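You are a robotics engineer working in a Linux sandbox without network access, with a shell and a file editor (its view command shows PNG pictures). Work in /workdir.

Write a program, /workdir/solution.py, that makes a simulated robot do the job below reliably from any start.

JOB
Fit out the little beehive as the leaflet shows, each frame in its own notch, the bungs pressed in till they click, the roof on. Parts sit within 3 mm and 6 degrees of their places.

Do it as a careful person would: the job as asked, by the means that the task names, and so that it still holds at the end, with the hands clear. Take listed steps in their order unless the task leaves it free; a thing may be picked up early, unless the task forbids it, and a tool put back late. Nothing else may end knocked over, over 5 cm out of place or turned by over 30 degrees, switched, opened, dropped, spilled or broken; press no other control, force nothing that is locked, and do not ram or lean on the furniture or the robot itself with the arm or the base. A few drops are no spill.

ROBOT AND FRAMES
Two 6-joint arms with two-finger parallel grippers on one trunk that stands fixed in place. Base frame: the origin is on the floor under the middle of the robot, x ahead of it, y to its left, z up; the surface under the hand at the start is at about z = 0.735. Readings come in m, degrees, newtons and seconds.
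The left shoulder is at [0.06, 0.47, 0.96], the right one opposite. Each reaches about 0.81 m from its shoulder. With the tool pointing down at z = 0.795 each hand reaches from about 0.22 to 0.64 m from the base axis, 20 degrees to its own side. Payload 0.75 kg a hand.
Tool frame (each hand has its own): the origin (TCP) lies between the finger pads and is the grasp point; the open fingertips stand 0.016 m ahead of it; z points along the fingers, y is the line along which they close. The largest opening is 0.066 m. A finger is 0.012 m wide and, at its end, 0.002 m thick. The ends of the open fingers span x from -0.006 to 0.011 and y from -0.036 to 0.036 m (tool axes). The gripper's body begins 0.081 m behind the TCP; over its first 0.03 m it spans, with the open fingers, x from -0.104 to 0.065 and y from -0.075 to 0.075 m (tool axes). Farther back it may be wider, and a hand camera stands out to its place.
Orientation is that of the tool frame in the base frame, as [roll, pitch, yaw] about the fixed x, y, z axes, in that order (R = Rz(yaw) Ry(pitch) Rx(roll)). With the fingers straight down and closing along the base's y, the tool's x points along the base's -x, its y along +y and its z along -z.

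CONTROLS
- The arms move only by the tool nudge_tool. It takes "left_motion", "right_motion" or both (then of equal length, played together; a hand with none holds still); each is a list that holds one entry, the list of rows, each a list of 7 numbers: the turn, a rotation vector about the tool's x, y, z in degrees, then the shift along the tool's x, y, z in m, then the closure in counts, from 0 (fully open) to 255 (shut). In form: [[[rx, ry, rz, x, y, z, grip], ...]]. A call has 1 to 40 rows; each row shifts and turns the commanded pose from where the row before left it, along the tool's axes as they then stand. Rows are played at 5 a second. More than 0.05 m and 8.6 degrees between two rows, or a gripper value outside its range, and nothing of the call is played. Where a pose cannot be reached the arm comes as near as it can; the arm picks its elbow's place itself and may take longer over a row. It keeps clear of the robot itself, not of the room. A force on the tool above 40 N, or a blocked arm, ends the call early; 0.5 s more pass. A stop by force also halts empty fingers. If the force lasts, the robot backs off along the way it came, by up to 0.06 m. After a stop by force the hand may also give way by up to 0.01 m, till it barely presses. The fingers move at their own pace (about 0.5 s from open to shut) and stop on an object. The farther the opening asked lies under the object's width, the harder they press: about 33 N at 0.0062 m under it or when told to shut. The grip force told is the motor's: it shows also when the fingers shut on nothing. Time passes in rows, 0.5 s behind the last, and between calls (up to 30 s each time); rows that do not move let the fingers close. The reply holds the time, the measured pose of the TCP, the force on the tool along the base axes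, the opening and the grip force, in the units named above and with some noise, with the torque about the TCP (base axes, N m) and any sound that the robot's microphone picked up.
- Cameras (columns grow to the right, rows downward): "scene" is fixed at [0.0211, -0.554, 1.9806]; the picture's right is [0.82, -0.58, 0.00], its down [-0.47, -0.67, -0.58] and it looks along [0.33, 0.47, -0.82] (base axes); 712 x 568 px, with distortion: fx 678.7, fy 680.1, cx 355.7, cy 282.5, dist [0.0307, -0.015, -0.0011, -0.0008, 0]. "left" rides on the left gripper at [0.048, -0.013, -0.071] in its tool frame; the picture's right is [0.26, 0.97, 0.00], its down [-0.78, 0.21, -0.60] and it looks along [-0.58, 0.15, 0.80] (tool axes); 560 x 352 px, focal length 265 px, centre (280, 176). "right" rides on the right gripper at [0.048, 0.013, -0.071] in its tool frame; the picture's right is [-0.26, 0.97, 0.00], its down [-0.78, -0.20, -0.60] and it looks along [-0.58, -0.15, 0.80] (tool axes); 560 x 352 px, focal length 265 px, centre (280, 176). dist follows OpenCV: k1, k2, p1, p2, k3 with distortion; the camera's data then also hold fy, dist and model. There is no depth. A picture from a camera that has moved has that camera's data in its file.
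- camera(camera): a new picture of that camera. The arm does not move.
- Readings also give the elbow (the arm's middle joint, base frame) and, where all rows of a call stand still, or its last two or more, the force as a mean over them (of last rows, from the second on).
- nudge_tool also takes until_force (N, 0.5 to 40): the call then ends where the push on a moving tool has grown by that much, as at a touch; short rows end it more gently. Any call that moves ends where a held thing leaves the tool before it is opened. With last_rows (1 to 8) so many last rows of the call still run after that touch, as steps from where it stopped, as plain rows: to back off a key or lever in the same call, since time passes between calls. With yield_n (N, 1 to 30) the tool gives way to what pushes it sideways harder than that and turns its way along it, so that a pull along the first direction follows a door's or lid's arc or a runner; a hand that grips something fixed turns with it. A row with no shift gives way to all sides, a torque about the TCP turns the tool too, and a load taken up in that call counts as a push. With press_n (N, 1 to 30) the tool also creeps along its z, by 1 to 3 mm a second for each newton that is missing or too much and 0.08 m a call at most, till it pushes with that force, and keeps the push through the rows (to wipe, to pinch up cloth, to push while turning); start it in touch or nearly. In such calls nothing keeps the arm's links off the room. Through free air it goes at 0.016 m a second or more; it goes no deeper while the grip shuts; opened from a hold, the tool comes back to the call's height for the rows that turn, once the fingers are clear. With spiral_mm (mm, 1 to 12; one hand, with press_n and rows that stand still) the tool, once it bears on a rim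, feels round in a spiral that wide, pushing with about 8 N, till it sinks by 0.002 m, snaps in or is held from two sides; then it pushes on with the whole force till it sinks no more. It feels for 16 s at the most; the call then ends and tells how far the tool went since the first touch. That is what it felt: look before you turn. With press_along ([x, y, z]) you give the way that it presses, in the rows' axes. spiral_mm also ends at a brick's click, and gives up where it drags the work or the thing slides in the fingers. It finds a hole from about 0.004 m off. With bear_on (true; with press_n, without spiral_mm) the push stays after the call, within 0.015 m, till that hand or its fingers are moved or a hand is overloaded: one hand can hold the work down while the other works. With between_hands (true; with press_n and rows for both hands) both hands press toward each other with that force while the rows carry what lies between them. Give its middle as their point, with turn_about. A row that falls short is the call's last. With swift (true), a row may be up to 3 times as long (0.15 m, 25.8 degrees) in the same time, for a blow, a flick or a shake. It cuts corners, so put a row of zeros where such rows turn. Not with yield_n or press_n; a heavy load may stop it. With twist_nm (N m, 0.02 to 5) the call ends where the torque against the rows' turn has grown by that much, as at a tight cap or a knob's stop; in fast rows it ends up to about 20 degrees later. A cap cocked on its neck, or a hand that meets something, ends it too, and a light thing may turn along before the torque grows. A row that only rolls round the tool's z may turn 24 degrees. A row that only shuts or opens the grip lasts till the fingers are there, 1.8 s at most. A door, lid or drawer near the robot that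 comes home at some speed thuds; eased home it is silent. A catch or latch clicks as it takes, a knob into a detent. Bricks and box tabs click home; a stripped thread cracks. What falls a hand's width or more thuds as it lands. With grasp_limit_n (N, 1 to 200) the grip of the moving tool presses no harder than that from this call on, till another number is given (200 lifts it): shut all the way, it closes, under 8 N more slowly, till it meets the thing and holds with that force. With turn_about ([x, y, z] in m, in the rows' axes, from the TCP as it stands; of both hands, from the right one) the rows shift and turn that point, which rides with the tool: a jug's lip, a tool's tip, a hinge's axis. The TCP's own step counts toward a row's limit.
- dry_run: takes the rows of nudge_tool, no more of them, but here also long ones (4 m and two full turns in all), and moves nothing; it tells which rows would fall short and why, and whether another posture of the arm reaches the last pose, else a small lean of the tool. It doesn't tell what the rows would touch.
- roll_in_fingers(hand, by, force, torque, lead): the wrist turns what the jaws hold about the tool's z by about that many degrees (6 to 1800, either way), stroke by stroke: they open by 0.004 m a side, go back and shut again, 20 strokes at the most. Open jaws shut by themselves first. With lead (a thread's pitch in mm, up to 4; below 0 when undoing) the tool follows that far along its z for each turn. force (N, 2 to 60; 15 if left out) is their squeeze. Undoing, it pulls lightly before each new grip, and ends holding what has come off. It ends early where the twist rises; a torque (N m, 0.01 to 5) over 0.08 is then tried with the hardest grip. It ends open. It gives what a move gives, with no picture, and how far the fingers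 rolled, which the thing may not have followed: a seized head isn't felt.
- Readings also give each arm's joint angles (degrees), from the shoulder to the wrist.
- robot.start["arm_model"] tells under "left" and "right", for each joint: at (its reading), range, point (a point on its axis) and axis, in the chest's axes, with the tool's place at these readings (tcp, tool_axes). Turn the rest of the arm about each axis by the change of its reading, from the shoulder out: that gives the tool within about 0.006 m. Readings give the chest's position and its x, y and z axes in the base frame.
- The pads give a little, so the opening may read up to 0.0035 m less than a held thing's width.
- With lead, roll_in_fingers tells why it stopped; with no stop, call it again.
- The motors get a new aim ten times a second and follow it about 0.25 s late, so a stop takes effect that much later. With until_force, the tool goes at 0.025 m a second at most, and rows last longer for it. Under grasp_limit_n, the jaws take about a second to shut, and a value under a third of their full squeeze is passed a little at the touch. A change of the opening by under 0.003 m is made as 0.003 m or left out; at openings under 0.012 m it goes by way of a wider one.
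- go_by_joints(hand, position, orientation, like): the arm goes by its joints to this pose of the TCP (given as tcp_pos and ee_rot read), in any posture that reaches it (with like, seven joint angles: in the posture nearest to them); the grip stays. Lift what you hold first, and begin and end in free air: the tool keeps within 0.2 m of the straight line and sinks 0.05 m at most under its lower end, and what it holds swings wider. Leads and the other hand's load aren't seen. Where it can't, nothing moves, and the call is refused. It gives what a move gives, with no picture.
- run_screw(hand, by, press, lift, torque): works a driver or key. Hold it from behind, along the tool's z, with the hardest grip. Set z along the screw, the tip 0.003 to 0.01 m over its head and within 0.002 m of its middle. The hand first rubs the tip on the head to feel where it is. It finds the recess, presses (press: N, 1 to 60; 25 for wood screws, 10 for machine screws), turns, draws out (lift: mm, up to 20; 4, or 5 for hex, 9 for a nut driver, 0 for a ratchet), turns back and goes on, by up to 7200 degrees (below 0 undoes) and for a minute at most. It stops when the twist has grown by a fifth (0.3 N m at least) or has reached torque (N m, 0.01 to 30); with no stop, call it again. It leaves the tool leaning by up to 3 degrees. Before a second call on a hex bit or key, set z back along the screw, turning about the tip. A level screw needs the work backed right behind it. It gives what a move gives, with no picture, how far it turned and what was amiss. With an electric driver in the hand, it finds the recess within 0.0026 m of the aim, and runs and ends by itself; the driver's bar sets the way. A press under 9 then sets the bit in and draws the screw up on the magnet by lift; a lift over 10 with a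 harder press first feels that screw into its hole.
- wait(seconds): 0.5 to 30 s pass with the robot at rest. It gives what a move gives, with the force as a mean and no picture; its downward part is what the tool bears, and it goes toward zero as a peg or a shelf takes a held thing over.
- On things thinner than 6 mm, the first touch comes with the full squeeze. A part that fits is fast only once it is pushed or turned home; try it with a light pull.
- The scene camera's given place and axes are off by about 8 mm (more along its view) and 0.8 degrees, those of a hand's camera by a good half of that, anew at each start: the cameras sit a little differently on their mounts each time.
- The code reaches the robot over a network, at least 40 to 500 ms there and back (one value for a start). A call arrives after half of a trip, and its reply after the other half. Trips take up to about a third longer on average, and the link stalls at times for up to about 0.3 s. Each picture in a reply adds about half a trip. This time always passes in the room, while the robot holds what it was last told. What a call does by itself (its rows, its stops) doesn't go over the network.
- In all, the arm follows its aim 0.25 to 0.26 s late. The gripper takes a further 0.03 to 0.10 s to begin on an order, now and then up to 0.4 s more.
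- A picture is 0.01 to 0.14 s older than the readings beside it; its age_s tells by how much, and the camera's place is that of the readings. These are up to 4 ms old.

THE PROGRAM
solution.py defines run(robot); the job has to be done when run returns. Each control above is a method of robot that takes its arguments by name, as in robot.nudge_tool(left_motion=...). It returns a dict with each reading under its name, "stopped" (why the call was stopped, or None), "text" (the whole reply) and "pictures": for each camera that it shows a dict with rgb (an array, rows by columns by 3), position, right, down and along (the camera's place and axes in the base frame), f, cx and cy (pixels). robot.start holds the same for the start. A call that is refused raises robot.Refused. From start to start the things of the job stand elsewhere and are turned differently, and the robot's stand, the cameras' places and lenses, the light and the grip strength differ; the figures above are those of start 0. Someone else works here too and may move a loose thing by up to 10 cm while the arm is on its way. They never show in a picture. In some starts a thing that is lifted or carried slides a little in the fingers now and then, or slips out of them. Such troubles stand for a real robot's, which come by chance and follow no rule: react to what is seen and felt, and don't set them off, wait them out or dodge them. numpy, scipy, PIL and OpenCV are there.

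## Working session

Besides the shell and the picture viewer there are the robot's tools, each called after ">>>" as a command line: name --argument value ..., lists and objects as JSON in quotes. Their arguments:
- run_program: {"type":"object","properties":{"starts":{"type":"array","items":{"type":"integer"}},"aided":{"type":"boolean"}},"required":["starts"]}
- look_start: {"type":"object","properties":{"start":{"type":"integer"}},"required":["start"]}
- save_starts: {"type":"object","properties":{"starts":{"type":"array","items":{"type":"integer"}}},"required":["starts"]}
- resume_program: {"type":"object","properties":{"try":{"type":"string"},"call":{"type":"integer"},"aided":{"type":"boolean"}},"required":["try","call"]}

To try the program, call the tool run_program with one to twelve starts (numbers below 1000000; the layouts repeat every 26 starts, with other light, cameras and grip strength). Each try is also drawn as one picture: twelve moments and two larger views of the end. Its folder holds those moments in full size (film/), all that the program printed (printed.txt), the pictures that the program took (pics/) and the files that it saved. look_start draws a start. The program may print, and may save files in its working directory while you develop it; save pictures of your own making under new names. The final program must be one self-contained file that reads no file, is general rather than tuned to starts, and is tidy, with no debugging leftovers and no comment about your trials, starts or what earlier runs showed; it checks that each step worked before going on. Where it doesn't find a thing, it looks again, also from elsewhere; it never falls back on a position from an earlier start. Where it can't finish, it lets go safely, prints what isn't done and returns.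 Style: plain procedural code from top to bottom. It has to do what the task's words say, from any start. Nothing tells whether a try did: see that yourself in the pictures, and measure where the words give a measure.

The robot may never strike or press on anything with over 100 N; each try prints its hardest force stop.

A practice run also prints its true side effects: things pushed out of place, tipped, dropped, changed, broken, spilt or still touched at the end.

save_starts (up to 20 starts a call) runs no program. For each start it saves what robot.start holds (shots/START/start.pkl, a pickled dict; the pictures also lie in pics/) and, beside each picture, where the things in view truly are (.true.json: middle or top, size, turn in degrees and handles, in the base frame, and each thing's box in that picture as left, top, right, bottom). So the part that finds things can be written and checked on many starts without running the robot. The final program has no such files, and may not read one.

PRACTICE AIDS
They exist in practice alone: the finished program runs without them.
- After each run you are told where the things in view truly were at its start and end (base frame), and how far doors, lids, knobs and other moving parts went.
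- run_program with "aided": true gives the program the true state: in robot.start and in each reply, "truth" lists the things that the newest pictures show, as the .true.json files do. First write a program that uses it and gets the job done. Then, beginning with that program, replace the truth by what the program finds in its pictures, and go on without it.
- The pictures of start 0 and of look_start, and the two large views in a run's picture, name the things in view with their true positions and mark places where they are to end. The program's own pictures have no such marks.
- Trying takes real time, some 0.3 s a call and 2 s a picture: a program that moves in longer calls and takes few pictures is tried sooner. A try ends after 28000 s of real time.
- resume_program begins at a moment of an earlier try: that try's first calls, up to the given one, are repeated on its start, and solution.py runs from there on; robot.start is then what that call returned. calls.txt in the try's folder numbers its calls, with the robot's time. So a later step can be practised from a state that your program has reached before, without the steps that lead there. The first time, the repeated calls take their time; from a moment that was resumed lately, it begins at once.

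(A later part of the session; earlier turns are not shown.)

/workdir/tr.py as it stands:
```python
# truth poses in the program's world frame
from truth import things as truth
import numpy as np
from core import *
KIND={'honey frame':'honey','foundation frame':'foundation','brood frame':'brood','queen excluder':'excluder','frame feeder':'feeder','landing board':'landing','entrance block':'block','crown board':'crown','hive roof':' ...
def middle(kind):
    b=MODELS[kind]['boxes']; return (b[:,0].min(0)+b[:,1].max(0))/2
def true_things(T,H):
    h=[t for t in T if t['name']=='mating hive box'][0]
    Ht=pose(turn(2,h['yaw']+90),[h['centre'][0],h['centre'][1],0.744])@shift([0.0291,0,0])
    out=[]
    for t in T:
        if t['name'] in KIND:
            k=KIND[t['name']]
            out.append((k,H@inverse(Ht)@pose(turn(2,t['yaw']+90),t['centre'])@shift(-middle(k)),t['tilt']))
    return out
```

```bash
cd /workdir && cat src/i_move.py
```

```text
# ---------------------------------------------------------------- taking and putting

def pad_of(T):
    return apply(T, [PAD])[0]


def motions_of(hand, point):
    """How a point of the tool shifts and turns in the room for a degree of each joint."""
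    return np.kron(np.eye(2), tool_pose(hand)[:3, :3]) @ derivative(lambda q: tool_pose(hand, q) @ shift(point), arms[hand]['q'])


def creep(robot, hand, point, move, twist):
    """Moves a point of the tool a little, mainly down, without turning back shoulder or elbow, which have much play."""
    scale = spread([0.15, 0.15, 0.4], 0.4)
    least = np.array([-np.inf, -12 * move[2], -12 * move[2], -np.inf, -np.inf, -np.inf])
    step = lsq_linear(np.vstack([motions_of(hand, point) / scale[:, None], np.eye(6)]), np.r_[np.r_[move, twist] / scale, np.zeros(6)],
                      (least, np.inf)).x
    if not send(robot, hand, [arms[hand]['command'] + step]):
        raise Trouble('the %s arm was stopped' % hand)


def hover(robot, hand, P):
    """Goes straight to P and ends with the joints' play taken up downward, so that the tool can creep down from there."""
    for _ in range(3):
        path = straight(hand, tool_pose(hand), P, 0.008)
        higher = path - np.outer(np.linspace(0, 1, len(path) + 1)[1:], [0, 0.7, 0.7, 0, -1.4, 0])
        free = follow(robot, hand, np.clip(np.vstack([higher, (higher[-1] + path[-1]) / 2, path[-1]]), LOWEST, HIGHEST))
        error = pad_of(tool_pose(hand)) - pad_of(P)
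        if not free or error[2] > 0.012:
            raise Trouble('the %s arm was held up' % hand)
        if np.hypot(*error[:2]) < 0.003 and error[2] > -0.008:
            return
        note('hover again', error * 1000)  #D


def lower(robot, hand, goal, point=PAD, mouth=0.0, snug=False):
    """Creeps down to goal, keeping a point of the tool over its place, and most slowly at the height of the mouth. Under
    a snug mouth, which guides the part, it steers gently. It stops early at a touch. Returns the height that is left."""
    arm, owed = arms[hand], 0
    while True:
        now = tool_pose(hand)
        error, twist = apply(goal - now, [point])[0], as_step(goal @ inverse(now))[3:]
        TRACE.append(np.r_[error * 1000, np.degrees(np.linalg.norm(twist)), owed * 1000, arm['force'][2]])  #D
        height, friction = -error[2], 2.1 / max(lever_of(hand, arm['q']), 0.2)
        if height < 0.0007 or owed > 0.018 or (owed > 0.003 and arm['force'][2] > friction + 2):
            trace()  #D
            return height
        if snug and height < mouth:
            sideways, down, twist = np.clip(0.5 * error[:2], -0.0005, 0.0005), 0.003, 0 * twist
        else:
            sideways, down = np.clip(0.8 * error[:2], -0.003, 0.003), np.clip(0.3 * abs(height - mouth) + 0.0012, 0.0015, 0.004)
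        down = min(down, height + 0.001)
        creep(robot, hand, point, np.r_[sideways, -down], 0.3 * twist)
        owed = max(0, owed + down + apply(tool_pose(hand) - now, [point])[0, 2])


def centre(robot, hand, goal):
    """Shifts the held part sideways till it hangs over where it is with the tool at goal. Returns how far off it stays."""
    point = things[arms[hand]['held']]['in tool'][:3, 3]
    for count in itertools.count():
        error = apply(goal - tool_pose(hand), [point])[0] * [1, 1, 0]
        note('centre', error * 1000)  #D
        if np.linalg.norm(error) < 0.0009 or count == 5:
            return np.linalg.norm(error)
        creep(robot, hand, point, 0.7 * error, np.zeros(3))


def lift(robot, hand, height):
    """Raises the tool straight up, and adds to the command while the soft joints leave it short of that height."""
    arm, path = arms[hand], straight(hand, tool_pose(hand), shift(height * Z) @ tool_pose(hand), 0.006)
    free = follow(robot, hand, path, True)
    for _ in range(3):
        if free and (tool_pose(hand, path[-1]) - tool_pose(hand))[2, 3] > 0.004:
            note('lift short', (tool_pose(hand, path[-1]) - tool_pose(hand))[2, 3] * 1000)  #D
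            free = send(robot, hand, [arm['command'] + path[-1] - arm['q']])
    if not free:
        raise Trouble('the %s arm was stopped while lifting' % hand)


def opening_for(name, P, width, gaps):
    """The widest of these openings that has room."""
    return min(next((width + gap for gap in gaps if hand_room(name, P[None], width + gap)[0] > 0.0025), width + gaps[-1]), OPEN)


def measure_held(pictures, hand):
    """Finds how the part sits in the fingers."""
    name, tool = arms[hand]['held'], tool_pose(hand)
    thing, views = things[name], [(picture, model_of(name), screens(name)) for picture in pictures]
    fit, slid = (search(views, tool @ thing['in tool'], covariance(mm, degrees, inverse(thing['in tool']) @ shift(PAD)))
                 for mm, degrees in ((1.5, [1.5, 3, 1.5]), ([6, 1.5, 6], [2, 15, 2])))
    if 0.8 * merit(slid) > merit(fit):
        fit = slid
    note('held', name, len(pictures), 'score %.2f n %d' % (fit['score'], fit['count']), shift(-PAD) @ inverse(tool) @ fit['pose'] @ inverse(thing['in tool']) @ shift(PAD), 'width %.1f' % (arms[hand]['width'] * 1000), 'SLID' * (fit is slid))  #D
    if fit['score'] < 0.4 or arms[hand]['width'] < 0.003:
        raise Trouble('the %s is not seen in the fingers' % name)
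    poses = fit['pose'] @ likenesses(thing['kind'], 1)
    thing['in tool'] = inverse(tool) @ poses[apart(tool @ thing['in tool'], poses)[1].argmin()]


def take(robot, name, hand, grasp, width, lean=np.eye(4), **_):
    """Grips a part where it stands, or where the other hand holds it, and lifts it clear."""
    arm, other, thing = arms[hand], OTHER[hand], things[name]
    P = thing['pose'] @ grasp @ lean
    free_hand(robot, hand)
    arm['grip'] = opening_for(name, P, width, (0.022, 0.016, 0.012, 0.009, 0.007))
    travel(robot, hand, joints_for(hand, backed(P)))
    picture = photograph(robot, hand)
    fit = sight(picture, name)
    note('before', name, fit, inverse(thing['pose']) @ fit['pose'], 'opening', arm['grip'])  #D
    if fit['score'] < 0.45 or fit['strain'] > 30:
        thing['pose'] = None
        raise Trouble('the %s is no longer there' % name)
    note_fit(name, fit)
    if notice_changes(picture):
        raise Trouble('something near the %s has moved' % name)
    P, height = thing['pose'] @ grasp @ lean, way_out(name)
    for _ in range(3):
        hover(robot, hand, shift(ABOVE * Z) @ P)
        if lower(robot, hand, shift(0.0005 * Z) @ P) < 0.003:
            break
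        lift(robot, hand, ABOVE)
    else:
        raise Trouble('the fingers did not get down to the %s' % name)
    set_grip(robot, hand, 0)
    note('closed', arm['width'], width)  #D
    if not -0.0045 < arm['width'] - width < 0.003:
        set_grip(robot, hand, opening_for(name, P, width, (0.016, 0.012, 0.007)))
        raise Trouble('the fingers did not close on the %s' % name)
    if arms[other]['held']:
        set_grip(robot, other, 0.04)
        follow(robot, other, straight(other, tool_pose(other), tool_pose(other) @ shift(-0.05 * Z), 0.008))
    arm['held'], arms[other]['held'] = name, None
    thing.update({'in tool': inverse(grasp), 'width': width, 'on hive': False})
    lift(robot, hand, height)
    measure_held([photograph(robot, hand)], hand)


def watch(robot, hand, goal, base):
    """Brings the other hand's camera to where it sees from the side how the held part goes onto base, if it can."""
    other, name = OTHER[hand], arms[hand]['held']
    stages = [(model_of(name), tool @ things[name]['in tool'], tool) for tool in (tool_pose(hand), goal)]
    stages.append((model_of(base), things[base]['pose'], goal))
    coming = joints_for(hand, np.array([goal, backed(goal)]))
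    q = viewpoints(other, pad_of(tool_pose(hand) + goal) / 2 - 0.02 * Z, (0.19, 0.34), (20, 55), 12000)[:600]
    q = q[clearance(other, q, OPEN, coming) > 0.02][:120]
    scores = np.ones(len(q))
    for number, camera in enumerate(tool_pose(other, q) @ arms[other]['camera']):
        for model, T, tool in stages:
            picture = dict(arms[other]['open view'], view=inverse(camera))
            picture['hidden'] = picture['hidden'] | mask_of(picture, finger_solids(arms[hand]['width']) + HAND_BODY, tool)
            scores[number] *= len(shown(picture, model, T, screens(name, base) + [(model_of(name), tool @ things[name]['in tool']),
                                                                                  stages[2][:2]]))
        scores[number] *= 0.1 + (camera[:3, 2] @ goal[:3, 1]) ** 2
    note('watch', len(q), *([tool_pose(other, q[scores.argmax()]) @ arms[other]['camera']] if len(q) else []))  #D
    if scores.any():
        arms[other]['grip'] = OPEN
        travel(robot, other, q[scores.argmax()])
    return scores.any()


def base_in(picture, base):
    """The pose in which the picture shows the thing that a part is to go on, or None if it does not show well enough."""
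    for _ in range(2):
        T = things[base]['pose']
        doubt = covariance(0.8, 0.25, inverse(picture['view'] @ T)) + covariance([0.7, 0.7, 0], [0, 0, 0.3])
        fit = refine([(picture, model_of(base), screens(base))], T, T, doubt, (6, 4, 3, 2, 2))
        note('base', 'score %.2f n %d strain %.1f' % (fit['score'], fit['count'], fit['strain']), inverse(T) @ fit['pose'])  #D
        if fit['count'] < 100:
            break
        if fit['score'] > 0.45:
            return fit['pose']
        follow_hive(dict(picture))
    return None


def aim(robot, hand, watched, base, seat):
    """Looks at the held part and at the thing base that it is to go on; returns the tool's pose that seats it."""
    own = photograph(robot, hand)
    side = photograph(robot, OTHER[hand]) if watched else None
    in_side = base_in(side, base) if watched else None
    in_own = base_in(own, base) if base != 'table' else None
    if watched and in_side is None and in_own is None:
        raise Trouble('the %s is not seen where it was' % base)
    T = things[base]['pose'] if in_own is None else in_own
    if in_side is None:
        measure_held([own], hand)
    else:
        side['view'] = side['view'] @ in_side @ inverse(T)
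        measure_held([side] if in_own is None else [side, own], hand)
    return T @ seat @ inverse(things[arms[hand]['held']]['in tool'])


def heights_over(hand, goal):
    """How far the held part's corners are above where they are with the tool at goal."""
    thing = things[arms[hand]['held']]
    return apply(tool_pose(hand) - goal, apply(thing['in tool'], corners_of(thing['kind'])))[:, 2]


def back_off(robot, hand):
    P = tool_pose(hand)
    path = np.concatenate([between(P, shift(0.012 * Z) @ P, 3), between(shift(0.012 * Z) @ P, backed(P), 4)])
    follow(robot, hand, np.clip(joints_for(hand, path), LOWEST, HIGHEST), True)


def let_go(robot, hand):
    """Opens the fingers as far as there is room and draws the hand back."""
    arm, P = arms[hand], tool_pose(hand)
    name = arm['held']
    thing = things[name]
    thing.update(pose=P @ thing['in tool'], last=(P @ thing['in tool'])[:3, 3], doubt=covariance([2, 2, 5], 3))
    set_grip(robot, hand, opening_for(name, shift(-0.002 * Z) @ P, thing['width'], (0.012, 0.009, 0.007, 0.005, 0.004)))
    arm['held'] = None
    back_off(robot, hand)


def way_in(hand, place):
    """With the present grip: the cost of putting the held part in a place, its seat there, and the height to let it go at."""
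    name = arms[hand]['held']
    thing = things[name]
    _, q, cost = putting(hand, name, place, inverse(thing['in tool'])[None], np.array([thing['width']]), 0)
    cost += np.abs(q - arms[hand]['q']).sum(-1) / 500
    drop, like, _ = np.unravel_index(cost.argmin(), cost.shape)
    return cost.min(), place['pose'] @ likenesses(thing['kind'])[like], place['drops'][drop]


def put(robot, hand, place):
    """Carries the held part to a place, lowers it through one narrow mouth after the other, and lets it go."""
    name, base, gates = arms[hand]['held'], place['base'], list(place['gates'])
    thing, front = things[name], -place['lead'] * berth_pose(place)[:3, 0]
    _, seat, _ = way_in(hand, place)
    goal = things[base]['pose'] @ seat @ inverse(thing['in tool'])
    free_hand(robot, hand)
    travel(robot, hand, joints_for(hand, shift((gates[0] + ABOVE) * Z + front) @ goal))
    watched = base != 'table' and watch(robot, hand, goal, base)
    goal = aim(robot, hand, watched, base, seat)
    for attempt in range(6):
        cost, _, drop = way_in(hand, place)
        if not np.isfinite(cost):
            raise Trouble('the %s has slid in the fingers' % name)
        goal = shift(random.normal(size=3) * [1, 1, 0] * 0.0003 * max(attempt - 1, 0)) @ goal
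        hover(robot, hand, shift((gates[0] + 0.012) * Z + 0.1 * front) @ goal)
        while gates:
            end = gates[0] - 0.008 if gates[1:] else drop or -0.002
            leading = apply(thing['in tool'], [(place['gates'][0] - gates[0]) * Z])[0]
            lower(robot, hand, shift(end * Z) @ goal, leading, gates[0] - 0.002 - end, not (gates[1:] or place['loose']))
            goal = aim(robot, hand, watched, base, seat)
            heights = heights_over(hand, goal)
            note('gate', gates[0], 'end', end, 'heights %.1f %.1f' % (heights.min() * 1000, heights.max() * 1000), inverse(goal @ thing['in tool']) @ tool_pose(hand) @ thing['in tool'])  #D
            if heights.max() > max(end, 0) + np.clip((gates[0] - end) / 2, 0.003, 0.005):
                break
            if place['loose'] and not gates[1:] and centre(robot, hand, goal) > 0.0014 + 0.0002 * attempt:
                break
            del gates[0]
        else:
            note('seated', name, 'drop', drop, 'attempt', attempt)  #D
            let_go(robot, hand)
            return thing.update({'pose': things[base]['pose'] @ seat, 'on hive': base != 'table'})
        if place['loose']:
            gates = list(place['gates'])
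        lift(robot, hand, max(0.008, gates[0] + 0.008 - heights.min()))
    raise Trouble('the %s does not go into its place' % name)


def hand_over(robot, hand, home):
    """Passes the held part to the other hand for a better grip, and tells whether a way to do so was found."""
    name, plan = arms[hand]['held'], plan_hand_over(hand, home)
    if plan:
        free_hand(robot, hand)
        travel(robot, hand, plan[0])
        measure_held([photograph(robot, hand)], hand)
        things[name].update(pose=tool_pose(hand) @ things[name]['in tool'], doubt=covariance(2, 2))
        take(robot, name, OTHER[hand], *plan[1:])
    return bool(plan)


def clicks():
    return sum('snap' in sound or 'click' in sound for sound in sounds)


def press(robot, hand, spot, force):
    """Comes down on the tool's pose spot and pushes, by steps, till something clicks or this force is reached.
    Returns the height of the first touch."""
    arm, heard = arms[hand], clicks()
    hover(robot, hand, shift(0.018 * Z) @ spot)
    height, start = lower(robot, hand, spot), tool_pose(hand)
    for _ in range(14):
        now, motions = tool_pose(hand), motions_of(hand, PAD)
        error, twist = pad_of(start) - pad_of(now), as_step(start @ inverse(now))[3:]
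        push = -3 * motions[2] * np.degrees(1) ** 2 / STIFFNESS
        free = send(robot, hand, [arm['command'] + push + np.linalg.solve(motions, np.r_[0.3 * error[:2], 0, 0.4 * twist])])
        if not free or clicks() > heard or arm['force'][2] > force or np.linalg.norm(arm['force']) > 33:
            break
    note('press', force, arm['force'], sounds[-1], 'height %.1f' % (height * 1000))  #D
    lift(robot, hand, 0.025)
    return height


def press_home(robot, name, home):
    """Presses a bung in with the fingertips, on either side in turn, as it goes in askew. Tells whether it is home."""
    G, widths, _ = grasps_of('bung')
    options = [(hand, *putting(hand, name, home, G, widths, 0.6)) for hand in HANDS]
    hand, P, _, cost = min(options, key=lambda option: option[3].min())
    P = P.reshape(-1, 4, 4)[cost.argmin()]
    tip = min(apply(P, FINGER_POINTS * [1, 0, 1]), key=lambda point: point[2])
    top = berth_pose(home)[:3, 3] + corners_of('bung')[:, 2].max() * Z
    spots = itertools.cycle([shift(top - tip + side * np.cross(Z, P[:3, 1])) @ P for side in (0.006, -0.006)])
    free_hand(robot, hand)
    arms[hand]['grip'] = 0.012
    travel(robot, hand, joints_for(hand, backed(shift(top - tip) @ P)))
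    heard = clicks()
    for force in (13, 24, 27, 30, 30, 30):
        if clicks() == heard:
            press(robot, hand, next(spots), force)
    heights = [press(robot, hand, next(spots), 21) for _ in range(2)]
    return clicks() > heard or max(heights) < 0.001
```

```bash
cd /workdir && cat src/h_plan.py && cat src/e_space.py
```

```text
# ---------------------------------------------------------------- choosing grasps and ways

PAD = np.array([0.0032, 0, 0.012])
ABOVE = 0.014
ALONG_BAR = range(-36, 37, 6)
# For each kind: the axis that the fingers close along, the width there, and the points for the pads' middle.
GRIPS = {'block': [(1, 26, [-3, -1.5, 0, 1.5, 3], [0], [38]), (1, 50, [0], [0], [20]), (0, 12, [0], [0], [24, 34])],
         'landing': [(1, 36, [-14.5], [0], [14.5, 15.5]), (0, 10, [-14.5], [-8, 0, 8], [14.5, 15.5])],
         'excluder': [(1, 10, ALONG_BAR, [0], [81, 83.5]), (2, 10.5, [56.5], [-2, 2], [81.75])],
         'feeder': [(1, 14, ALONG_BAR, [0], [80, 81.5]), (2, 10.7, [55.5], [-2, 2], [78.65])],
         'crown': [(1, 14, ALONG_BAR, [0], [19, 21, 23])],
         'roof': [(0, 16, [0], ALONG_BAR, [47, 50, 53])],
         'bung': [(1, 28, [0], [0], [15])],
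         **{kind: [(1, 18, ALONG_BAR, [0], [76, 78.5]), (2, 11, [54.5], [-3, 3], [76.5])] for kind in FRAMES}}
grasp_lists = {}


def grasps_of(kind):
    """The poses of the tool on a part, with the width held and a cost for holding it off its middle or by its edge."""
    if kind not in grasp_lists:
        lists = []
        for axis, width, *ranges in GRIPS[kind]:
            x, y, z, angle, flip = np.array(list(itertools.product(*ranges, range(0, 360, 5), (0, 180)))).T
            across = (turn(2, 90), np.eye(3), turn(0, 90))[axis]
            G = pose(across @ turn(1, angle) @ turn(2, flip), np.c_[x, y, z] / 1000) @ shift(-PAD)
            fit = (flip == 0) | (kind == 'landing' or axis == 2)
            points, pad = hand_points(width / 1000 + 0.004)
            fit[fit] = (distance_to(MODELS[kind], apply(G[fit], points), 0.01) - pad).min(1) > 0.001
            lists.append((G[fit], np.full(fit.sum(), width / 1000), ((x * x + y * y) / 18 ** 2 + (z - z.min()) / 4)[fit]))
        grasp_lists[kind] = [np.concatenate(column) for column in zip(*lists)]
    return grasp_lists[kind]


def likenesses(kind, gap=15):
    """The turns after which a part looks the same."""
    return pose(turn(2, np.arange(0, 360, {'landing': 360, 'bung': gap}.get(kind, 180))))


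def berth(base, T, gates, lead=0.0, drops=(0.0,), loose=False):
    """A place for a part on the thing base. On its way in, it passes narrow mouths at the heights gates, and it comes
    from lead in front of the place. It may be let go at the heights drops. A loose place does not centre the part."""
    return dict(base=base, pose=T, gates=gates, lead=lead, drops=np.array(drops), loose=loose)


def notch(number, kind):
    bar = SOLIDS[kind][0][1][:, 2].min()
    seat = shift(np.array([0, NOTCHES[number][0], 100.2 - bar]) / 1000)
    return berth('hive', seat, (0.117 - seat[2, 3], 0.1 - seat[2, 3], 0.0168), drops=(0, 0.004, 0.007, 0.01))


def berth_pose(place):
    return things[place['base']]['pose'] @ place['pose']


def way_out(name):
    """How high a part has to be lifted till it is clear of what surrounds it."""
    heights = np.arange(0.02, 0.125, 0.005)
    room = room_around(apply(shift(Z * heights[:, None]) @ things[name]['pose'], model_of(name)['points'][::3]), 0, (name,))
    return heights[np.argmax(room > 0.006)]


def backed(P):
    """The tool's pose before it comes down to P, and after it has left."""
    return shift(0.03 * Z - 0.025 * P[..., :3, 2]) @ P


def reach_costs(hand, P, lifted, caution):
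    """Joint angles for the tool's poses P, and a cost that is infinite where the way to them is out of reach.
    Caution (0 to 1) leaves a margin for a part that sits otherwise in the fingers than planned."""
    q = joints_for(hand, np.stack([P, lifted, backed(P)]))
    room = np.minimum(joint_room(q) - 3 * caution, q[..., 2] - 21 - 12 * caution).min(0)
    sight = P[..., 2, :3] @ arms[hand]['camera'][:3, 2]
    cost = 3 * (1 + sight) + 8 / np.maximum(room + 3, 3) + 20 / q[0, ..., 4].clip(1)
    smooth, level = np.ptp(q, axis=0).max(-1) < 60 - 15 * caution, np.abs(P[..., 2, 1]) < 0.72
    return q[0], np.where((room > 0) & smooth & level, cost, np.inf)


def hand_room(name, P, width):
    """The room round the hand, opened so far, while it comes down to each of the tool's poses P."""
    points, pad = hand_points(width)
    room = np.concatenate([room_around(apply(P[first:first + 300], points), pad, (name,), 0.008) for first in range(0, len(P), 300)])
    for higher in (shift(0.012 * Z) @ P, backed(P)):
        near = room > -0.002
        room[near] = np.minimum(room[near], room_around(apply(higher[near], points), pad, (name,), 0.008))
    return room


def room_costs(name, P, widths, cost, caution):
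    """Adds to the finite costs for want of room."""
    for width in np.unique(widths):
        chosen = np.isfinite(cost) & (widths == width)
        if chosen.any():
            room = hand_room(name, P[chosen], width) + 0.0015 - 0.003 * caution
            cost[chosen] += np.where(room > 0, 0.004 / (room.clip(0) + 0.0015), np.inf)
    return cost


def taking(hand, name, T, G, widths, height, caution, roughly=False):
    """For each likeness of the part at T and each grasp: the tool's pose, the joint angles and the cost of taking it."""
    P = (T @ likenesses(things[name]['kind']))[:, None] @ G
    q, cost = reach_costs(hand, P, shift(height * Z) @ P, 0.6 * caution)
    return P, q, cost if roughly else room_costs(name, P, widths + 0.007, cost, 0.6)


def putting(hand, name, place, G, widths, caution, roughly=False):
    """The same for putting it in a place, with the heights at which it is let go as a further, first axis."""
    T = berth_pose(place)
    P = (T @ likenesses(things[name]['kind']))[:, None] @ G
    lifted = shift((place['gates'][0] + ABOVE) * Z - place['lead'] * T[:3, 0]) @ P
    P = shift(place['drops'][:, None, None, None] * Z) @ P
    q, cost = reach_costs(hand, P, np.broadcast_to(lifted, P.shape), caution)
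    cost += (place['drops'] - place['drops'][0])[:, None, None] / 0.006
    return P, q, cost if roughly else room_costs(name, P, widths + 0.003, cost, caution)


def table_places(name, lying):
    """Free spots of the table for a part that stands upright, or may also lie."""
    kind, count = things[name]['kind'], 3000
    rests = np.array([R for R, _ in RESTS[kind][:1 + lying]])
    spots = ground(np.c_[random.uniform(0.22, 0.5, count), random.uniform(-0.4, 0.4, count) * random.uniform(0.2, 1, count)], name)
    R = turn(2, random.uniform(0, 360, count)) @ rests[random.integers(len(rests), size=count)]
    poses = np.array([resting(kind, *pair) for pair in zip(R, spots)])
    level = np.ptp(ground(apply(poses, MODELS[kind]['outline']).reshape(-1, 3), name)[:, 2].reshape(count, -1), axis=1) < 0.001
    room = room_around(apply(poses, surface_points(SOLIDS[kind], 25)), 0, (name, 'table', 'board'))
    free = level & (spots[:, 2] < BOARD_TOP + 0.001) & (room > 0.015)
    return [berth('table', inverse(things['table']['pose']) @ T, (0.006,)) for T in poses[free][:120]]


def spare_places(name):
    """Places where a part can wait for a new grip: on the table, or in a free notch for the one that cannot stand."""
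    kind, upside_down = things[name]['kind'], things[name]['pose'][2, 2] < -0.5
    if kind != 'excluder':
        return table_places(name, kind == 'block' or upside_down)
    places = [notch(number, kind) for number in range(len(NOTCHES))]
    return [place for place in places if room_around(apply(berth_pose(place), model_of(name)['points'])[None], 0, (name, 'hive'))[0] > 0.004]


def leaning(degrees):
    """Leans the tool about its pads, toward one finger."""
    return shift(PAD) @ pose(turn(0, degrees)) @ shift(-PAD)


def moves_of(name, home, caution, lean):
    """Moves that bring a part home or to a place on the way there, or with no home given just lift it, each with its cost."""
    T, height = things[name]['pose'], way_out(name)
    G, widths, costs = grasps_of(things[name]['kind'])
    takes = {hand: taking(hand, name, T, G @ leaning(lean), widths, height, caution) for hand in HANDS}

    def best_move(hand, place, roughly=False):
        P, q, cost = takes[hand]
        k = np.flatnonzero(np.isfinite(cost.min(0)))
        total = costs[k] + cost[:, None, k]
        if place:
            _, end_q, end_cost = putting(hand, name, place, G[k], widths[k], caution, roughly)
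            total = total + end_cost.min(0) + np.abs(q[:, None, k] - end_q[0])[..., 3:].sum(-1) / 200
        if not np.isfinite(total).any():
            return np.inf, None
        like, _, best = np.unravel_index(total.argmin(), total.shape)
        grasp = likenesses(things[name]['kind'])[like] @ G[k[best]]
        return total.min(), dict(hand=hand, grasp=grasp, lean=leaning(lean), width=widths[k[best]], place=place)

    def onward(hand, place, roughly=False):
        k = np.flatnonzero(np.isfinite(ends[hand]))
        cost = taking(hand, name, berth_pose(place), G[k], widths[k], place['gates'][0] + ABOVE, caution, roughly)[2]
        return (ends[hand][k] + cost).min(initial=np.inf)

    moves = [best_move(hand, home) for hand in HANDS]
    if home and min(cost for cost, _ in moves) > 12 and any(np.isfinite(cost).any() for _, _, cost in takes.values()):
        ends = {hand: costs + putting(hand, name, home, G, widths, caution)[2].min((0, 1)) for hand in HANDS}
        places = spare_places(name)
        rough = [min(best_move(hand, place, True)[0] for hand in HANDS) + min(onward(hand, place, True) for hand in HANDS) for place in places]
        for number in np.argsort(rough)[:min(15, np.isfinite(rough).sum())]:
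            cost, move = min((best_move(hand, places[number]) for hand in HANDS), key=lambda one: one[0])
            moves.append((cost + min(onward(hand, places[number]) for hand in HANDS) + 2, move))
    return moves


def plan_move(name, home):
    """The next move of a part: the hand, its grasp and lean, the width held, and the place to bring it to."""
    choices = (1, [0]), (0.6, [0]), (0.6, [5, -5]), (0.6, [10, -10]), (0.3, [0, 15, -15])
    for place, (caution, leans) in itertools.product((home, None), choices):
        cost, move = min((one for lean in leans for one in moves_of(name, place, caution, lean)), key=lambda one: one[0])
        if np.isfinite(cost):
            note('PLAN', name, move['hand'], cost, (caution, leans[0]), things[name]['pose'] @ move['grasp'], move['place'] is home)  #D
            return move
    raise Trouble('neither hand can get at the %s' % name)


def plan_hand_over(hand, home):
    """Joint angles that hold the part upright in the air, and a grasp on it there for the other hand, with the width held."""
    name, other = arms[hand]['held'], OTHER[hand]
    G, widths, costs = grasps_of(things[name]['kind'])
    ends = costs + np.minimum(putting(other, name, home, G, widths, 1)[2].min((0, 1)), 30)
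    T = pose(turn(2, random.uniform(0, 360, 1500)), random.uniform([0.26, -0.2, 0.86], [0.5, 0.2, 1.02], (1500, 3)))
    P = T @ inverse(things[name]['in tool'])
    q = joints_for(hand, np.stack([P, P @ shift(-0.05 * Z)]))
    good = np.flatnonzero((joint_room(q).min(0) > 10) & (np.ptp(q, axis=0).max(-1) < 35))[:200]
    options = []
    for k in good[room_around(*arm_points(hand, q[0, good])) > 0.04][:60] if len(good) else ():
        _, taking_q, cost = taking(other, name, T[k], G, widths, 0.02, 1, True)
        like, grasp = np.unravel_index(np.argsort(cost + ends, None)[:300:3], cost.shape)
        own = arm_points(other, taking_q[like, grasp], widths.max() + 0.022)
        gap = np.minimum(arm_gap(*own, *arm_points(hand, q[:, k], 0.04)), room_around(*own, (name,)))
        total = np.where(gap > 0.015, cost[like, grasp] + ends[grasp] + 0.1 / gap.clip(0.015), np.inf)
        like, grasp = like[total.argmin()], grasp[total.argmin()]
        options.append((total.min(), q[0, k], likenesses(things[name]['kind'])[like] @ G[grasp], widths[grasp]))
    cost, *plan = min(options, key=lambda option: option[0], default=[np.inf])
    note('HAND OVER', len(good), len(options), cost, *plan)  #D
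    return plan if np.isfinite(cost) else None


def leaflet():
    """The leaflet's steps in their order, each with its parts, and each part with its kind and its place."""
    frames = [('honey', 4), ('foundation', 3), ('brood', 2), ('foundation', 1), ('honey', 0)]
    return [[('entrance block', 'block', berth('hive', shift([-0.07255, 0, 0.0218]), (0.018,), lead=0.012)),
             ('landing board', 'landing', berth('hive', shift([-0.105, 0, 0.0118]), (0.013,), lead=0.012))],
            [('frame %d' % (number + 1), kind, notch(number, kind)) for kind, number in frames],
            [('queen excluder', 'excluder', notch(5, 'excluder')), ('feeder', 'feeder', notch(6, 'feeder'))],
            [('crown board', 'crown', berth('hive', shift([0, 0, 0.1128]), (0.0045,)))],
            [(name, 'bung', berth('crown board', shift([0, y, 0.0036]), (0.012,), drops=(0.004,)))
             for name, y in (('first bung', 0.0695), ('second bung', -0.0695))],
            [('roof', 'roof', berth('hive', shift([0, 0, 0.1098]), (0.033, 0.009), drops=(0.0018,), loose=True))]]

# ---------------------------------------------------------------- keeping clear of the room

things = {}
FINGER_POINTS = np.vstack([surface_points(finger_solids(0)[:1], 7), surface_points(finger_solids(0)[1:3], 16)])
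BODY_POINTS = surface_points(HAND_BODY, 22)


class Trouble(Exception):
    """A step that did not work out."""


def put_thing(name, kind, T):
    things[name] = dict(things.get(name, {}), kind=kind, pose=T)


def model_of(name):
    return MODELS[things[name]['kind']]


def standing(*but):
    """The things whose place is known and that no hand holds."""
    held = [arm['held'] for arm in arms.values()]
    return [name for name, thing in things.items() if thing['pose'] is not None and name not in held and name not in but]


def hand_points(width):
    """Points on the hand, and the room to leave around each."""
    finger = FINGER_POINTS + Y * width / 2
    points = np.vstack([finger, finger * [1, -1, 1], BODY_POINTS])
    return points, np.clip(-0.06 * points[:, 2], 0, 0.005)


def distance_to(model, points, far):
    """How far points in the model's frame lie outside the boxes round its solids, up to far."""
    boxes, points = model['boxes'].astype(np.float32), points.astype(np.float32)
    distance = np.maximum(boxes[:, 0].min(0) - points, points - boxes[:, 1].max(0)).max(-1)
    x, y, z = points[distance < far].T.copy()
    least = np.full(len(x), far, np.float32)
    for (x0, y0, z0), (x1, y1, z1) in boxes:
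        least = np.minimum(least, np.maximum.reduce([x0 - x, x - x1, y0 - y, y - y1, z0 - z, z - z1]))
    distance[distance < far] = least
    return np.minimum(distance, far)


def room_around(points, pad, but=(), far=0.05):
    """For sets of points (sets, points, 3): the least distance of each set to the standing things, up to far."""
    room = np.full(len(points), far)
    low, high = points.min(1), points.max(1)
    for name in standing(*but):
        model, T = model_of(name), things[name]['pose']
        corners = apply(T, model['outline'])
        near = np.maximum(corners.min(0) - high, low - corners.max(0)).max(1) < far + np.max(pad)
        if near.any():
            distance = distance_to(model, apply(inverse(T), points[near]), far + np.max(pad)) - pad
            room[near] = np.minimum(room[near], distance.min(1))
    return room


def arm_points(hand, q, width=None):
    """Points on the forearm and on the hand, as it is or else empty and opened so far, with the room to leave around each."""
    arm = arms[hand]
    points, pad = hand_points(arm['grip'] if width is None else width)
    if arm['held'] and width is None:
        carried = apply(things[arm['held']]['in tool'], model_of(arm['held'])['points'][::5])
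        points, pad = np.vstack([points, carried]), np.r_[pad, np.zeros(len(carried))]
    elbow, wrist, _ = linkage(hand, q + arm['offsets'])
    forearm = apply(arm['base'], elbow[:, None] + np.linspace(0, 1, 8)[:, None] * (wrist - elbow)[:, None])
    return np.concatenate([apply(tool_pose(hand, q), points), forearm], 1), np.r_[pad, np.full(8, 0.045)]


def arm_gap(points, pad, other, other_pad):
    """For each set of one arm's points: the least distance to any of the other arm's."""
    gap, nearest = KDTree(other.reshape(-1, 3)).query(points[:, ::-3], distance_upper_bound=0.15)
    return (gap - other_pad[nearest % len(other_pad)] - pad[::-3]).min(1)


def clearance(hand, q, width=None, coming=()):
    """For each of many sets of joint angles: the least distance to the room and to the other arm, also at its coming angles."""
    own, other = arm_points(hand, q, width), arm_points(OTHER[hand], np.array([arms[OTHER[hand]]['q'], *coming]))
    return np.minimum(room_around(*own), arm_gap(*own, *other) - 0.03)


def raised(hand, q, height):
    """Joint angles with the hand so much higher, and drawn in as far as that takes."""
    T = shift(Z * height) @ tool_pose(hand, q)
    out = T[:3, 3] - TOOL * T[:3, 2] - apply(arms[hand]['base'], [shoulder(hand)])[0]
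    T[:2, 3] += out[:2] * min(0, np.sqrt(max(0.58 ** 2 - out[2] ** 2, 0.01)) / np.hypot(*out[:2]) - 1)
    higher = joints_for(hand, T)
    if joint_room(higher) < 0 or np.abs(higher - q)[3:].max() > 60:
        higher[3:] = q[3:]
    return np.clip(higher, LOWEST, HIGHEST)


def way_grade(hand, stations):
    """How well a way keeps clear of everything, from 0 (too close) to 3; near its ends it may come as close as they are."""
    q = np.vstack([stations[0], *(eased(a, b, hand) for a, b in zip(stations, stations[1:]))])
    q = np.vstack([np.stack([q[:-1], (q[:-1] + q[1:]) / 2], 1).reshape(-1, 6), q[-1]])
    gone = np.r_[0, np.cumsum(np.linalg.norm(np.diff(tool_pose(hand, q)[:, :3, 3], axis=0), axis=1))]
    room = clearance(hand, q)
    return sum((room + 0.002 > np.minimum(np.minimum(room[0] + slope * gone, room[-1] + slope * (gone[-1] - gone)), margin)).all()
               for margin, slope in ((0.008, 0.1), (0.025, 0.1), (0.025, 0.3)))


def ways_to(hand, goal):
    """Ways to try, each as a list of stations: the direct one, ever higher ones, and then detours."""
    start = arms[hand]['q']
    for ups in sorted(itertools.product((0, 0.04, 0.09, 0.15, 0.22), repeat=2), key=sum):
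        yield [start, *(raised(hand, q, up) for q, up in zip((start, goal), ups) if up), goal]
    for _ in range(60):
        first, last = (raised(hand, q, random.uniform(0.02, 0.2)) for q in (start, goal))
        middle = (first + last) / 2 + random.normal(size=6) * [12, 10, 15, 25, 20, 25] - [0, 15, -10, 0, 0, 0]
        yield [start, first, np.clip(middle, LOWEST, HIGHEST), last, goal]


def travel(robot, hand, goal):
    """Takes the arm to these joint angles through free air."""
    grade, way = 0, None
    for number, stations in enumerate(ways_to(hand, goal)):
        grade, way = max((grade, way), (way_grade(hand, stations), stations), key=lambda one: one[0])
        if grade > (2 if number < 24 else 1):
            break
    if grade < 3: note('way grade', grade, number)  #D
    if way is None:
        raise Trouble('the %s arm finds no free way' % hand)
    if not follow(robot, hand, np.vstack([eased(a, b, hand) for a, b in zip(way, way[1:])])):
        raise Trouble('the %s arm was stopped on its way' % hand)


def park(robot, hand):
    resting = np.array([-60, -25, 112, 0, 90, 0])
    if np.abs(arms[hand]['q'] - resting).max() > 5:
        travel(robot, hand, resting)
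```

```bash
cd /workdir && cat t69.py && cat t51.py && cat dbg.py && cat xr.py && cat ev.py && ls v/det | head -100
```

```text
import sys,glob
sys.argv=['','all','x']
exec(open('t51.py').read().replace("__name__=='__main__'","0"))
for path in sorted(glob.glob('v/det/*.pkl')):
    L=[]
    def note(*a): L.append(a)
    pics,tt,H=prepare(path)
    err=lambda n:min([np.linalg.norm(things[n]['pose'][:3,3]-U[:3,3]) for kk,U,_ in tt if kk==things[n]['kind']]+[0.099])*1000 if things[n]['pose'] is not None else -1
    print(path[6:-4],[round(err(n),1) for n in ['frame %d'%k for k in range(1,6)]+['queen excluder']],' | '.join(' '.join(x.split()[1] for x in a[1:]) for a in L),flush=True)
# detector benchmark: t51.py names(comma) runs-glob 'old=>new'...
import sys,glob
src=open('core.py').read()
for a in sys.argv[3:]:
    x,y=a.split('=>'); assert x in src,x; src=src.replace(x,y)
exec(src); exec(open('dbg.py').read())
def note(*a): pass
from tr import true_things, truth
_refine=refine; FITS=[]
def refine(*a,**k):
    f=_refine(*a,**k); FITS.append(f); return f
want=sys.argv[1].split(',')
def prepare(path):
    D=load(path); s=int(path.split('start')[1][:-4]); H=things['hive']['pose']
    for n in list(things):
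        if n not in ('hive','board','table','clutter','leaflet','stand'): del things[n]
    for n,k,_ in homes(): put_thing(n,k,None)
    pics=D['pics']
    for h in HANDS: arms[h]['held']=None
    spot_held_frames(pics)
    return pics,true_things(truth(s%26),H),H
if __name__=='__main__':
  for path in sorted(sum((glob.glob('v/det/'+g+'.pkl') for g in sys.argv[2].split(',')),[])):
    pics,tt,H=prepare(path); out=[]
    for name in missing():
        k=things[name]['kind']
        def err(T): return min(np.linalg.norm(apply(T,[middle_of(k)])[0]-apply(U,[middle_of(k)])[0]) for kk,U,_ in tt if kk==k)*1000
        if k not in want and want!=['all']:
            if k in('roof','feeder','crown'): things[name].update(pose=[U for kk,U,_ in tt if kk==k][0])
            continue
        t=time.time(); FITS.clear(); blinds=screens(name)
        ok=spot_part(name,pics,H[:3,3]-0.1*X,1)
        F=sorted(FITS,key=merit,reverse=True)
        good=[f for f in F if err(f['pose'])<8]; bad=[f for f in F if err(f['pose'])>=8]
        sh=lambda f:'%.2f n%d t%.2f up%.1f'%(f['score'],f['count'],tint_share(pics,k,f['pose'],blinds),f['pose'][2,2])
        T=things[name]['pose']; tl=[tl for kk,U,tl in tt if kk==k]
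        print(path[6:-4],k,'%.0fs'%(time.time()-t),'err %.1f tilt %.0f/%s'%(err(T),np.degrees(np.arccos(T[2,2])),tl) if ok else 'NOT FOUND','| good',[sh(f) for f in good[:1]],'bad',[sh(f) for f in bad[:1]],flush=True)
# ---- debugging aids (not in the final program)
import pickle, time, os
np.set_printoptions(precision=2, suppress=True, linewidth=220)
LOG = []
def short(v):
    if isinstance(v, dict) and 'score' in v: return 'score %.2f n %d strain %.1f at %s' % (v['score'], v['count'], v['strain'], short(v['pose']))
    if isinstance(v, np.ndarray) and v.shape == (4, 4): return str(np.r_[v[:3, 3] * 1000, Rotation.from_matrix(v[:3, :3]).as_euler('xyz', degrees=True)].round(1))
    if isinstance(v, float): return '%.4g' % v
    return str(v)
CLOCK = {'t': 0, 'calls': 0}
def say(*a):
    with open('notes.txt', 'a') as f: print(*a, file=f)
def note(*a): say('[%d %.0fs]' % (CLOCK['calls'], CLOCK['t']), *map(short, a))
def draw(picture, items, scale=2, flip=True):
    im = cv2.resize((255 * (picture['rgb'][..., ::-1] / 255.) ** 0.75).astype(np.uint8), None, fx=scale, fy=scale, interpolation=cv2.INTER_CUBIC)
    for k, (M, T) in enumerate(items):
        i = shown(picture, M, T, [it for m, it in enumerate(items) if m != k])
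        for u in (project(picture, apply(picture['view'] @ T, M['points'][i])) + 0.5) * scale - 0.5:
            cv2.circle(im, (int(u[0] * 16), int(u[1] * 16)), 9, (255, 0, 255), -1, cv2.LINE_AA, 4)
    return im[::-1, ::-1].copy() if flip and 'q' in picture else im
PICS = []
class Spy:
    def __init__(s, robot): s.robot, s.start, s.Refused = robot, robot.start, robot.Refused
    def __getattr__(s, name):
        def call(**k):
            r = getattr(s.robot, name)(**k); CLOCK['calls'] += 1; CLOCK['t'] = r.get('t', CLOCK['t']); CLOCK['last'] = r
            if name == 'nudge_tool': LOG.append(dict(call=CLOCK['calls'], k=k, r={a: b for a, b in r.items() if a not in ('pictures', 'truth')}, before={h: (a['q'].copy(), a['command'].copy()) for h, a in arms.items()}))
            if r.get('truth'): CLOCK['truth'] = r['truth']
            if r.get('stopped') or 'short' in r.get('text', ''): note('STOP', r.get('stopped'), [l for l in r['text'].split('\n') if 'short' in l])
            return r
        return call
_photograph = photograph
def photograph(robot, camera):
    p = _photograph(robot, camera); p['camera'] = camera; p['call'] = CLOCK['calls']; p['truth'] = CLOCK['last'].get('truth')
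    p['things'] = {k: dict(v) for k, v in things.items()}; p['arms'] = {k: dict(v, **{'open view': None}) for k, v in arms.items()}; p['tag'] = CLOCK.get('tag')
    PICS.append({k: v for k, v in p.items() if k not in ('light', 'hidden', 'hsv')}); return p
def dump():
    pickle.dump(dict(pics=[{k: v for k, v in p.items() if isinstance(k, str) and k not in ('light', 'hidden', 'hsv')} for p in PICS], things=things, arms={k: dict(v, **{'open view': None}) for k, v in arms.items()}, log=LOG), open('log.pkl', 'wb'))
def load(path):
    D = pickle.load(open(path, 'rb')); things.clear(); things.update(D['things']); arms.clear(); arms.update(D['arms'])
    if len(D['pics']) < 20: D['pics'] = [ready(p) for p in D['pics']]
    return D
def ready(p):
    p = dict(develop(p), view=p['view']); a = p['arms']
    if 'q' in p:
        p['hidden'] = mask_of(p, finger_solids(p['width']), inverse(a[p['camera']]['camera'] @ p['view']))
    keep = dict(arms); arms.update(a)
    for h in HANDS:
        if h != p['camera'] and (a[h]['held'] or p['camera'] == 'scene'): p['hidden'] |= mask_of(p, finger_solids(a[h]['width']) + HAND_BODY, tool_pose(h))
    arms.update(keep)
    return p
def restore(p):
    things.clear(); things.update({k: dict(v) for k, v in p['things'].items()}); arms.clear(); arms.update({k: dict(v) for k, v in p['arms'].items()})
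TRACE = []
def trace():
    say('   lower', ' | '.join('%.1f %.1f %.1f r%.1f o%.0f f%.0f' % tuple(t) for t in (TRACE if len(TRACE) < 9 else TRACE[:2] + TRACE[-6:])), '(%d)' % len(TRACE)); TRACE.clear()
def checkpoint():
    slim = {h: dict(a, **{'open view': {k: v for k, v in a['open view'].items() if k in ('f', 'cx', 'cy', 'hidden', 'rgb')}}) for h, a in arms.items()}
    pickle.dump(dict(things=things, arms=slim, scene=scene), open('ck%d.pkl' % CLOCK['calls'], 'wb')); note('CHECKPOINT')
def resume(path):
    D = pickle.load(open(path, 'rb')); things.update(D['things']); arms.update(D['arms']); scene.update(D['scene']); CLOCK['calls'] = int(path.split('ck')[-1][:-4])
def homes(): return sum(leaflet(), [])
_run = run
def run(robot):
    try: _run(Spy(robot))
    finally: dump()
# per-run summary: troubles, attempts, own misses and (aided) true misses
import sys,re,glob,pickle,os,numpy as np
np.set_printoptions(precision=1,suppress=True,linewidth=220)
PL={'entrance block':[(-72.55,0,788)],'landing board':[(-105,0,765.6)],'honey frame':[(0,97,814.2),(0,-39,814.2)],'foundation frame':[(0,63,814.2),(0,-5,814.2)],'brood frame':[(0,29,814.2)],'queen excluder':[(0,-66,811.2)],'frame feeder':[(0,-95,812.9)],'crown board':[(0,0,871.8)],'feed hole bung':[(0,69.5,871),(0,-69.5,871)],'hive roof':[(0,0,883)]}
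for d in sorted(sum((glob.glob('runs/'+a+'*') for a in sys.argv[1:]),[])):
    L=open(d+'/notes.txt').read().split('\n')
    print('==',d,L[-2][:14])
    print('  attempts',' '.join('%s:%s'%(re.search(r'seated (.*) drop',l).group(1).replace(' ','')[:7],l.split()[-1]) for l in L if ' seated ' in l),'| presses',sum('] press' in l for l in L))
    for l in L:
        if re.search('TROUBLE|STOP|GONE|NOT FOUND|HIVE MOVED',l): print('  ',l[:130])
    M={}
    for l in L:
        m=re.search(r'MISS (.*) \[(.*)\] (.*)',l)
        if m: M[m.group(1)]=(np.array(m.group(2).split(),float),float(m.group(3)))
    print('  own ',' '.join('%s %.1f/%.0f'%(k.replace(' ','')[:7],np.linalg.norm(v[0]),v[1]) for k,v in M.items() if 'bung' not in k))
    if not os.path.exists(d+'/log.pkl'): continue
    last={}
    for p in pickle.load(open(d+'/log.pkl','rb'))['pics']:
        h=[t for t in p['truth'] or [] if t['name']=='mating hive box']
        if not h: continue
        a=np.radians(h[0]['yaw']+90); R=np.array([[np.cos(a),np.sin(a),0],[-np.sin(a),np.cos(a),0],[0,0,1]])
        for t in p['truth']:
            for k,place in enumerate(PL.get(t['name'],[])):
                e=R@(np.array(t['centre'])-[*h[0]['centre'][:2],0])*1000-[29.1,0,0]-place
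                if np.linalg.norm(e)<15: last[t['name'][:7]+str(k)]=(e,t['tilt'],(t['yaw']-h[0]['yaw']+90)%180-90)
    if last: print('  true',' '.join('%s %.1f/%d/%d'%(k,np.linalg.norm(e),t,y*('feed h' not in k))+(str(e) if np.linalg.norm(e)>2.2 else '') for k,(e,t,y) in last.items()))
019_start0.pkl
019_start1.pkl
019_start10.pkl
019_start13.pkl
019_start14.pkl
019_start17.pkl
019_start20.pkl
019_start21.pkl
019_start23.pkl
019_start3.pkl
019_start5.pkl
019_start8.pkl
032_start2.pkl
032_start3.pkl
032_start4.pkl
032_start7.pkl
032_start9.pkl
033_start0.pkl
033_start1.pkl
033_start2.pkl
033_start3.pkl
033_start9.pkl
037_start10.pkl
037_start13.pkl
037_start14.pkl
037_start20.pkl
037_start21.pkl
037_start23.pkl
037_start6.pkl
037_start8.pkl
040_start30.pkl
040_start31.pkl
040_start33.pkl
040_start34.pkl
040_start37.pkl
040_start38.pkl
040_start40.pkl
040_start41.pkl
040_start42.pkl
040_start43.pkl
040_start44.pkl
040_start53.pkl
```

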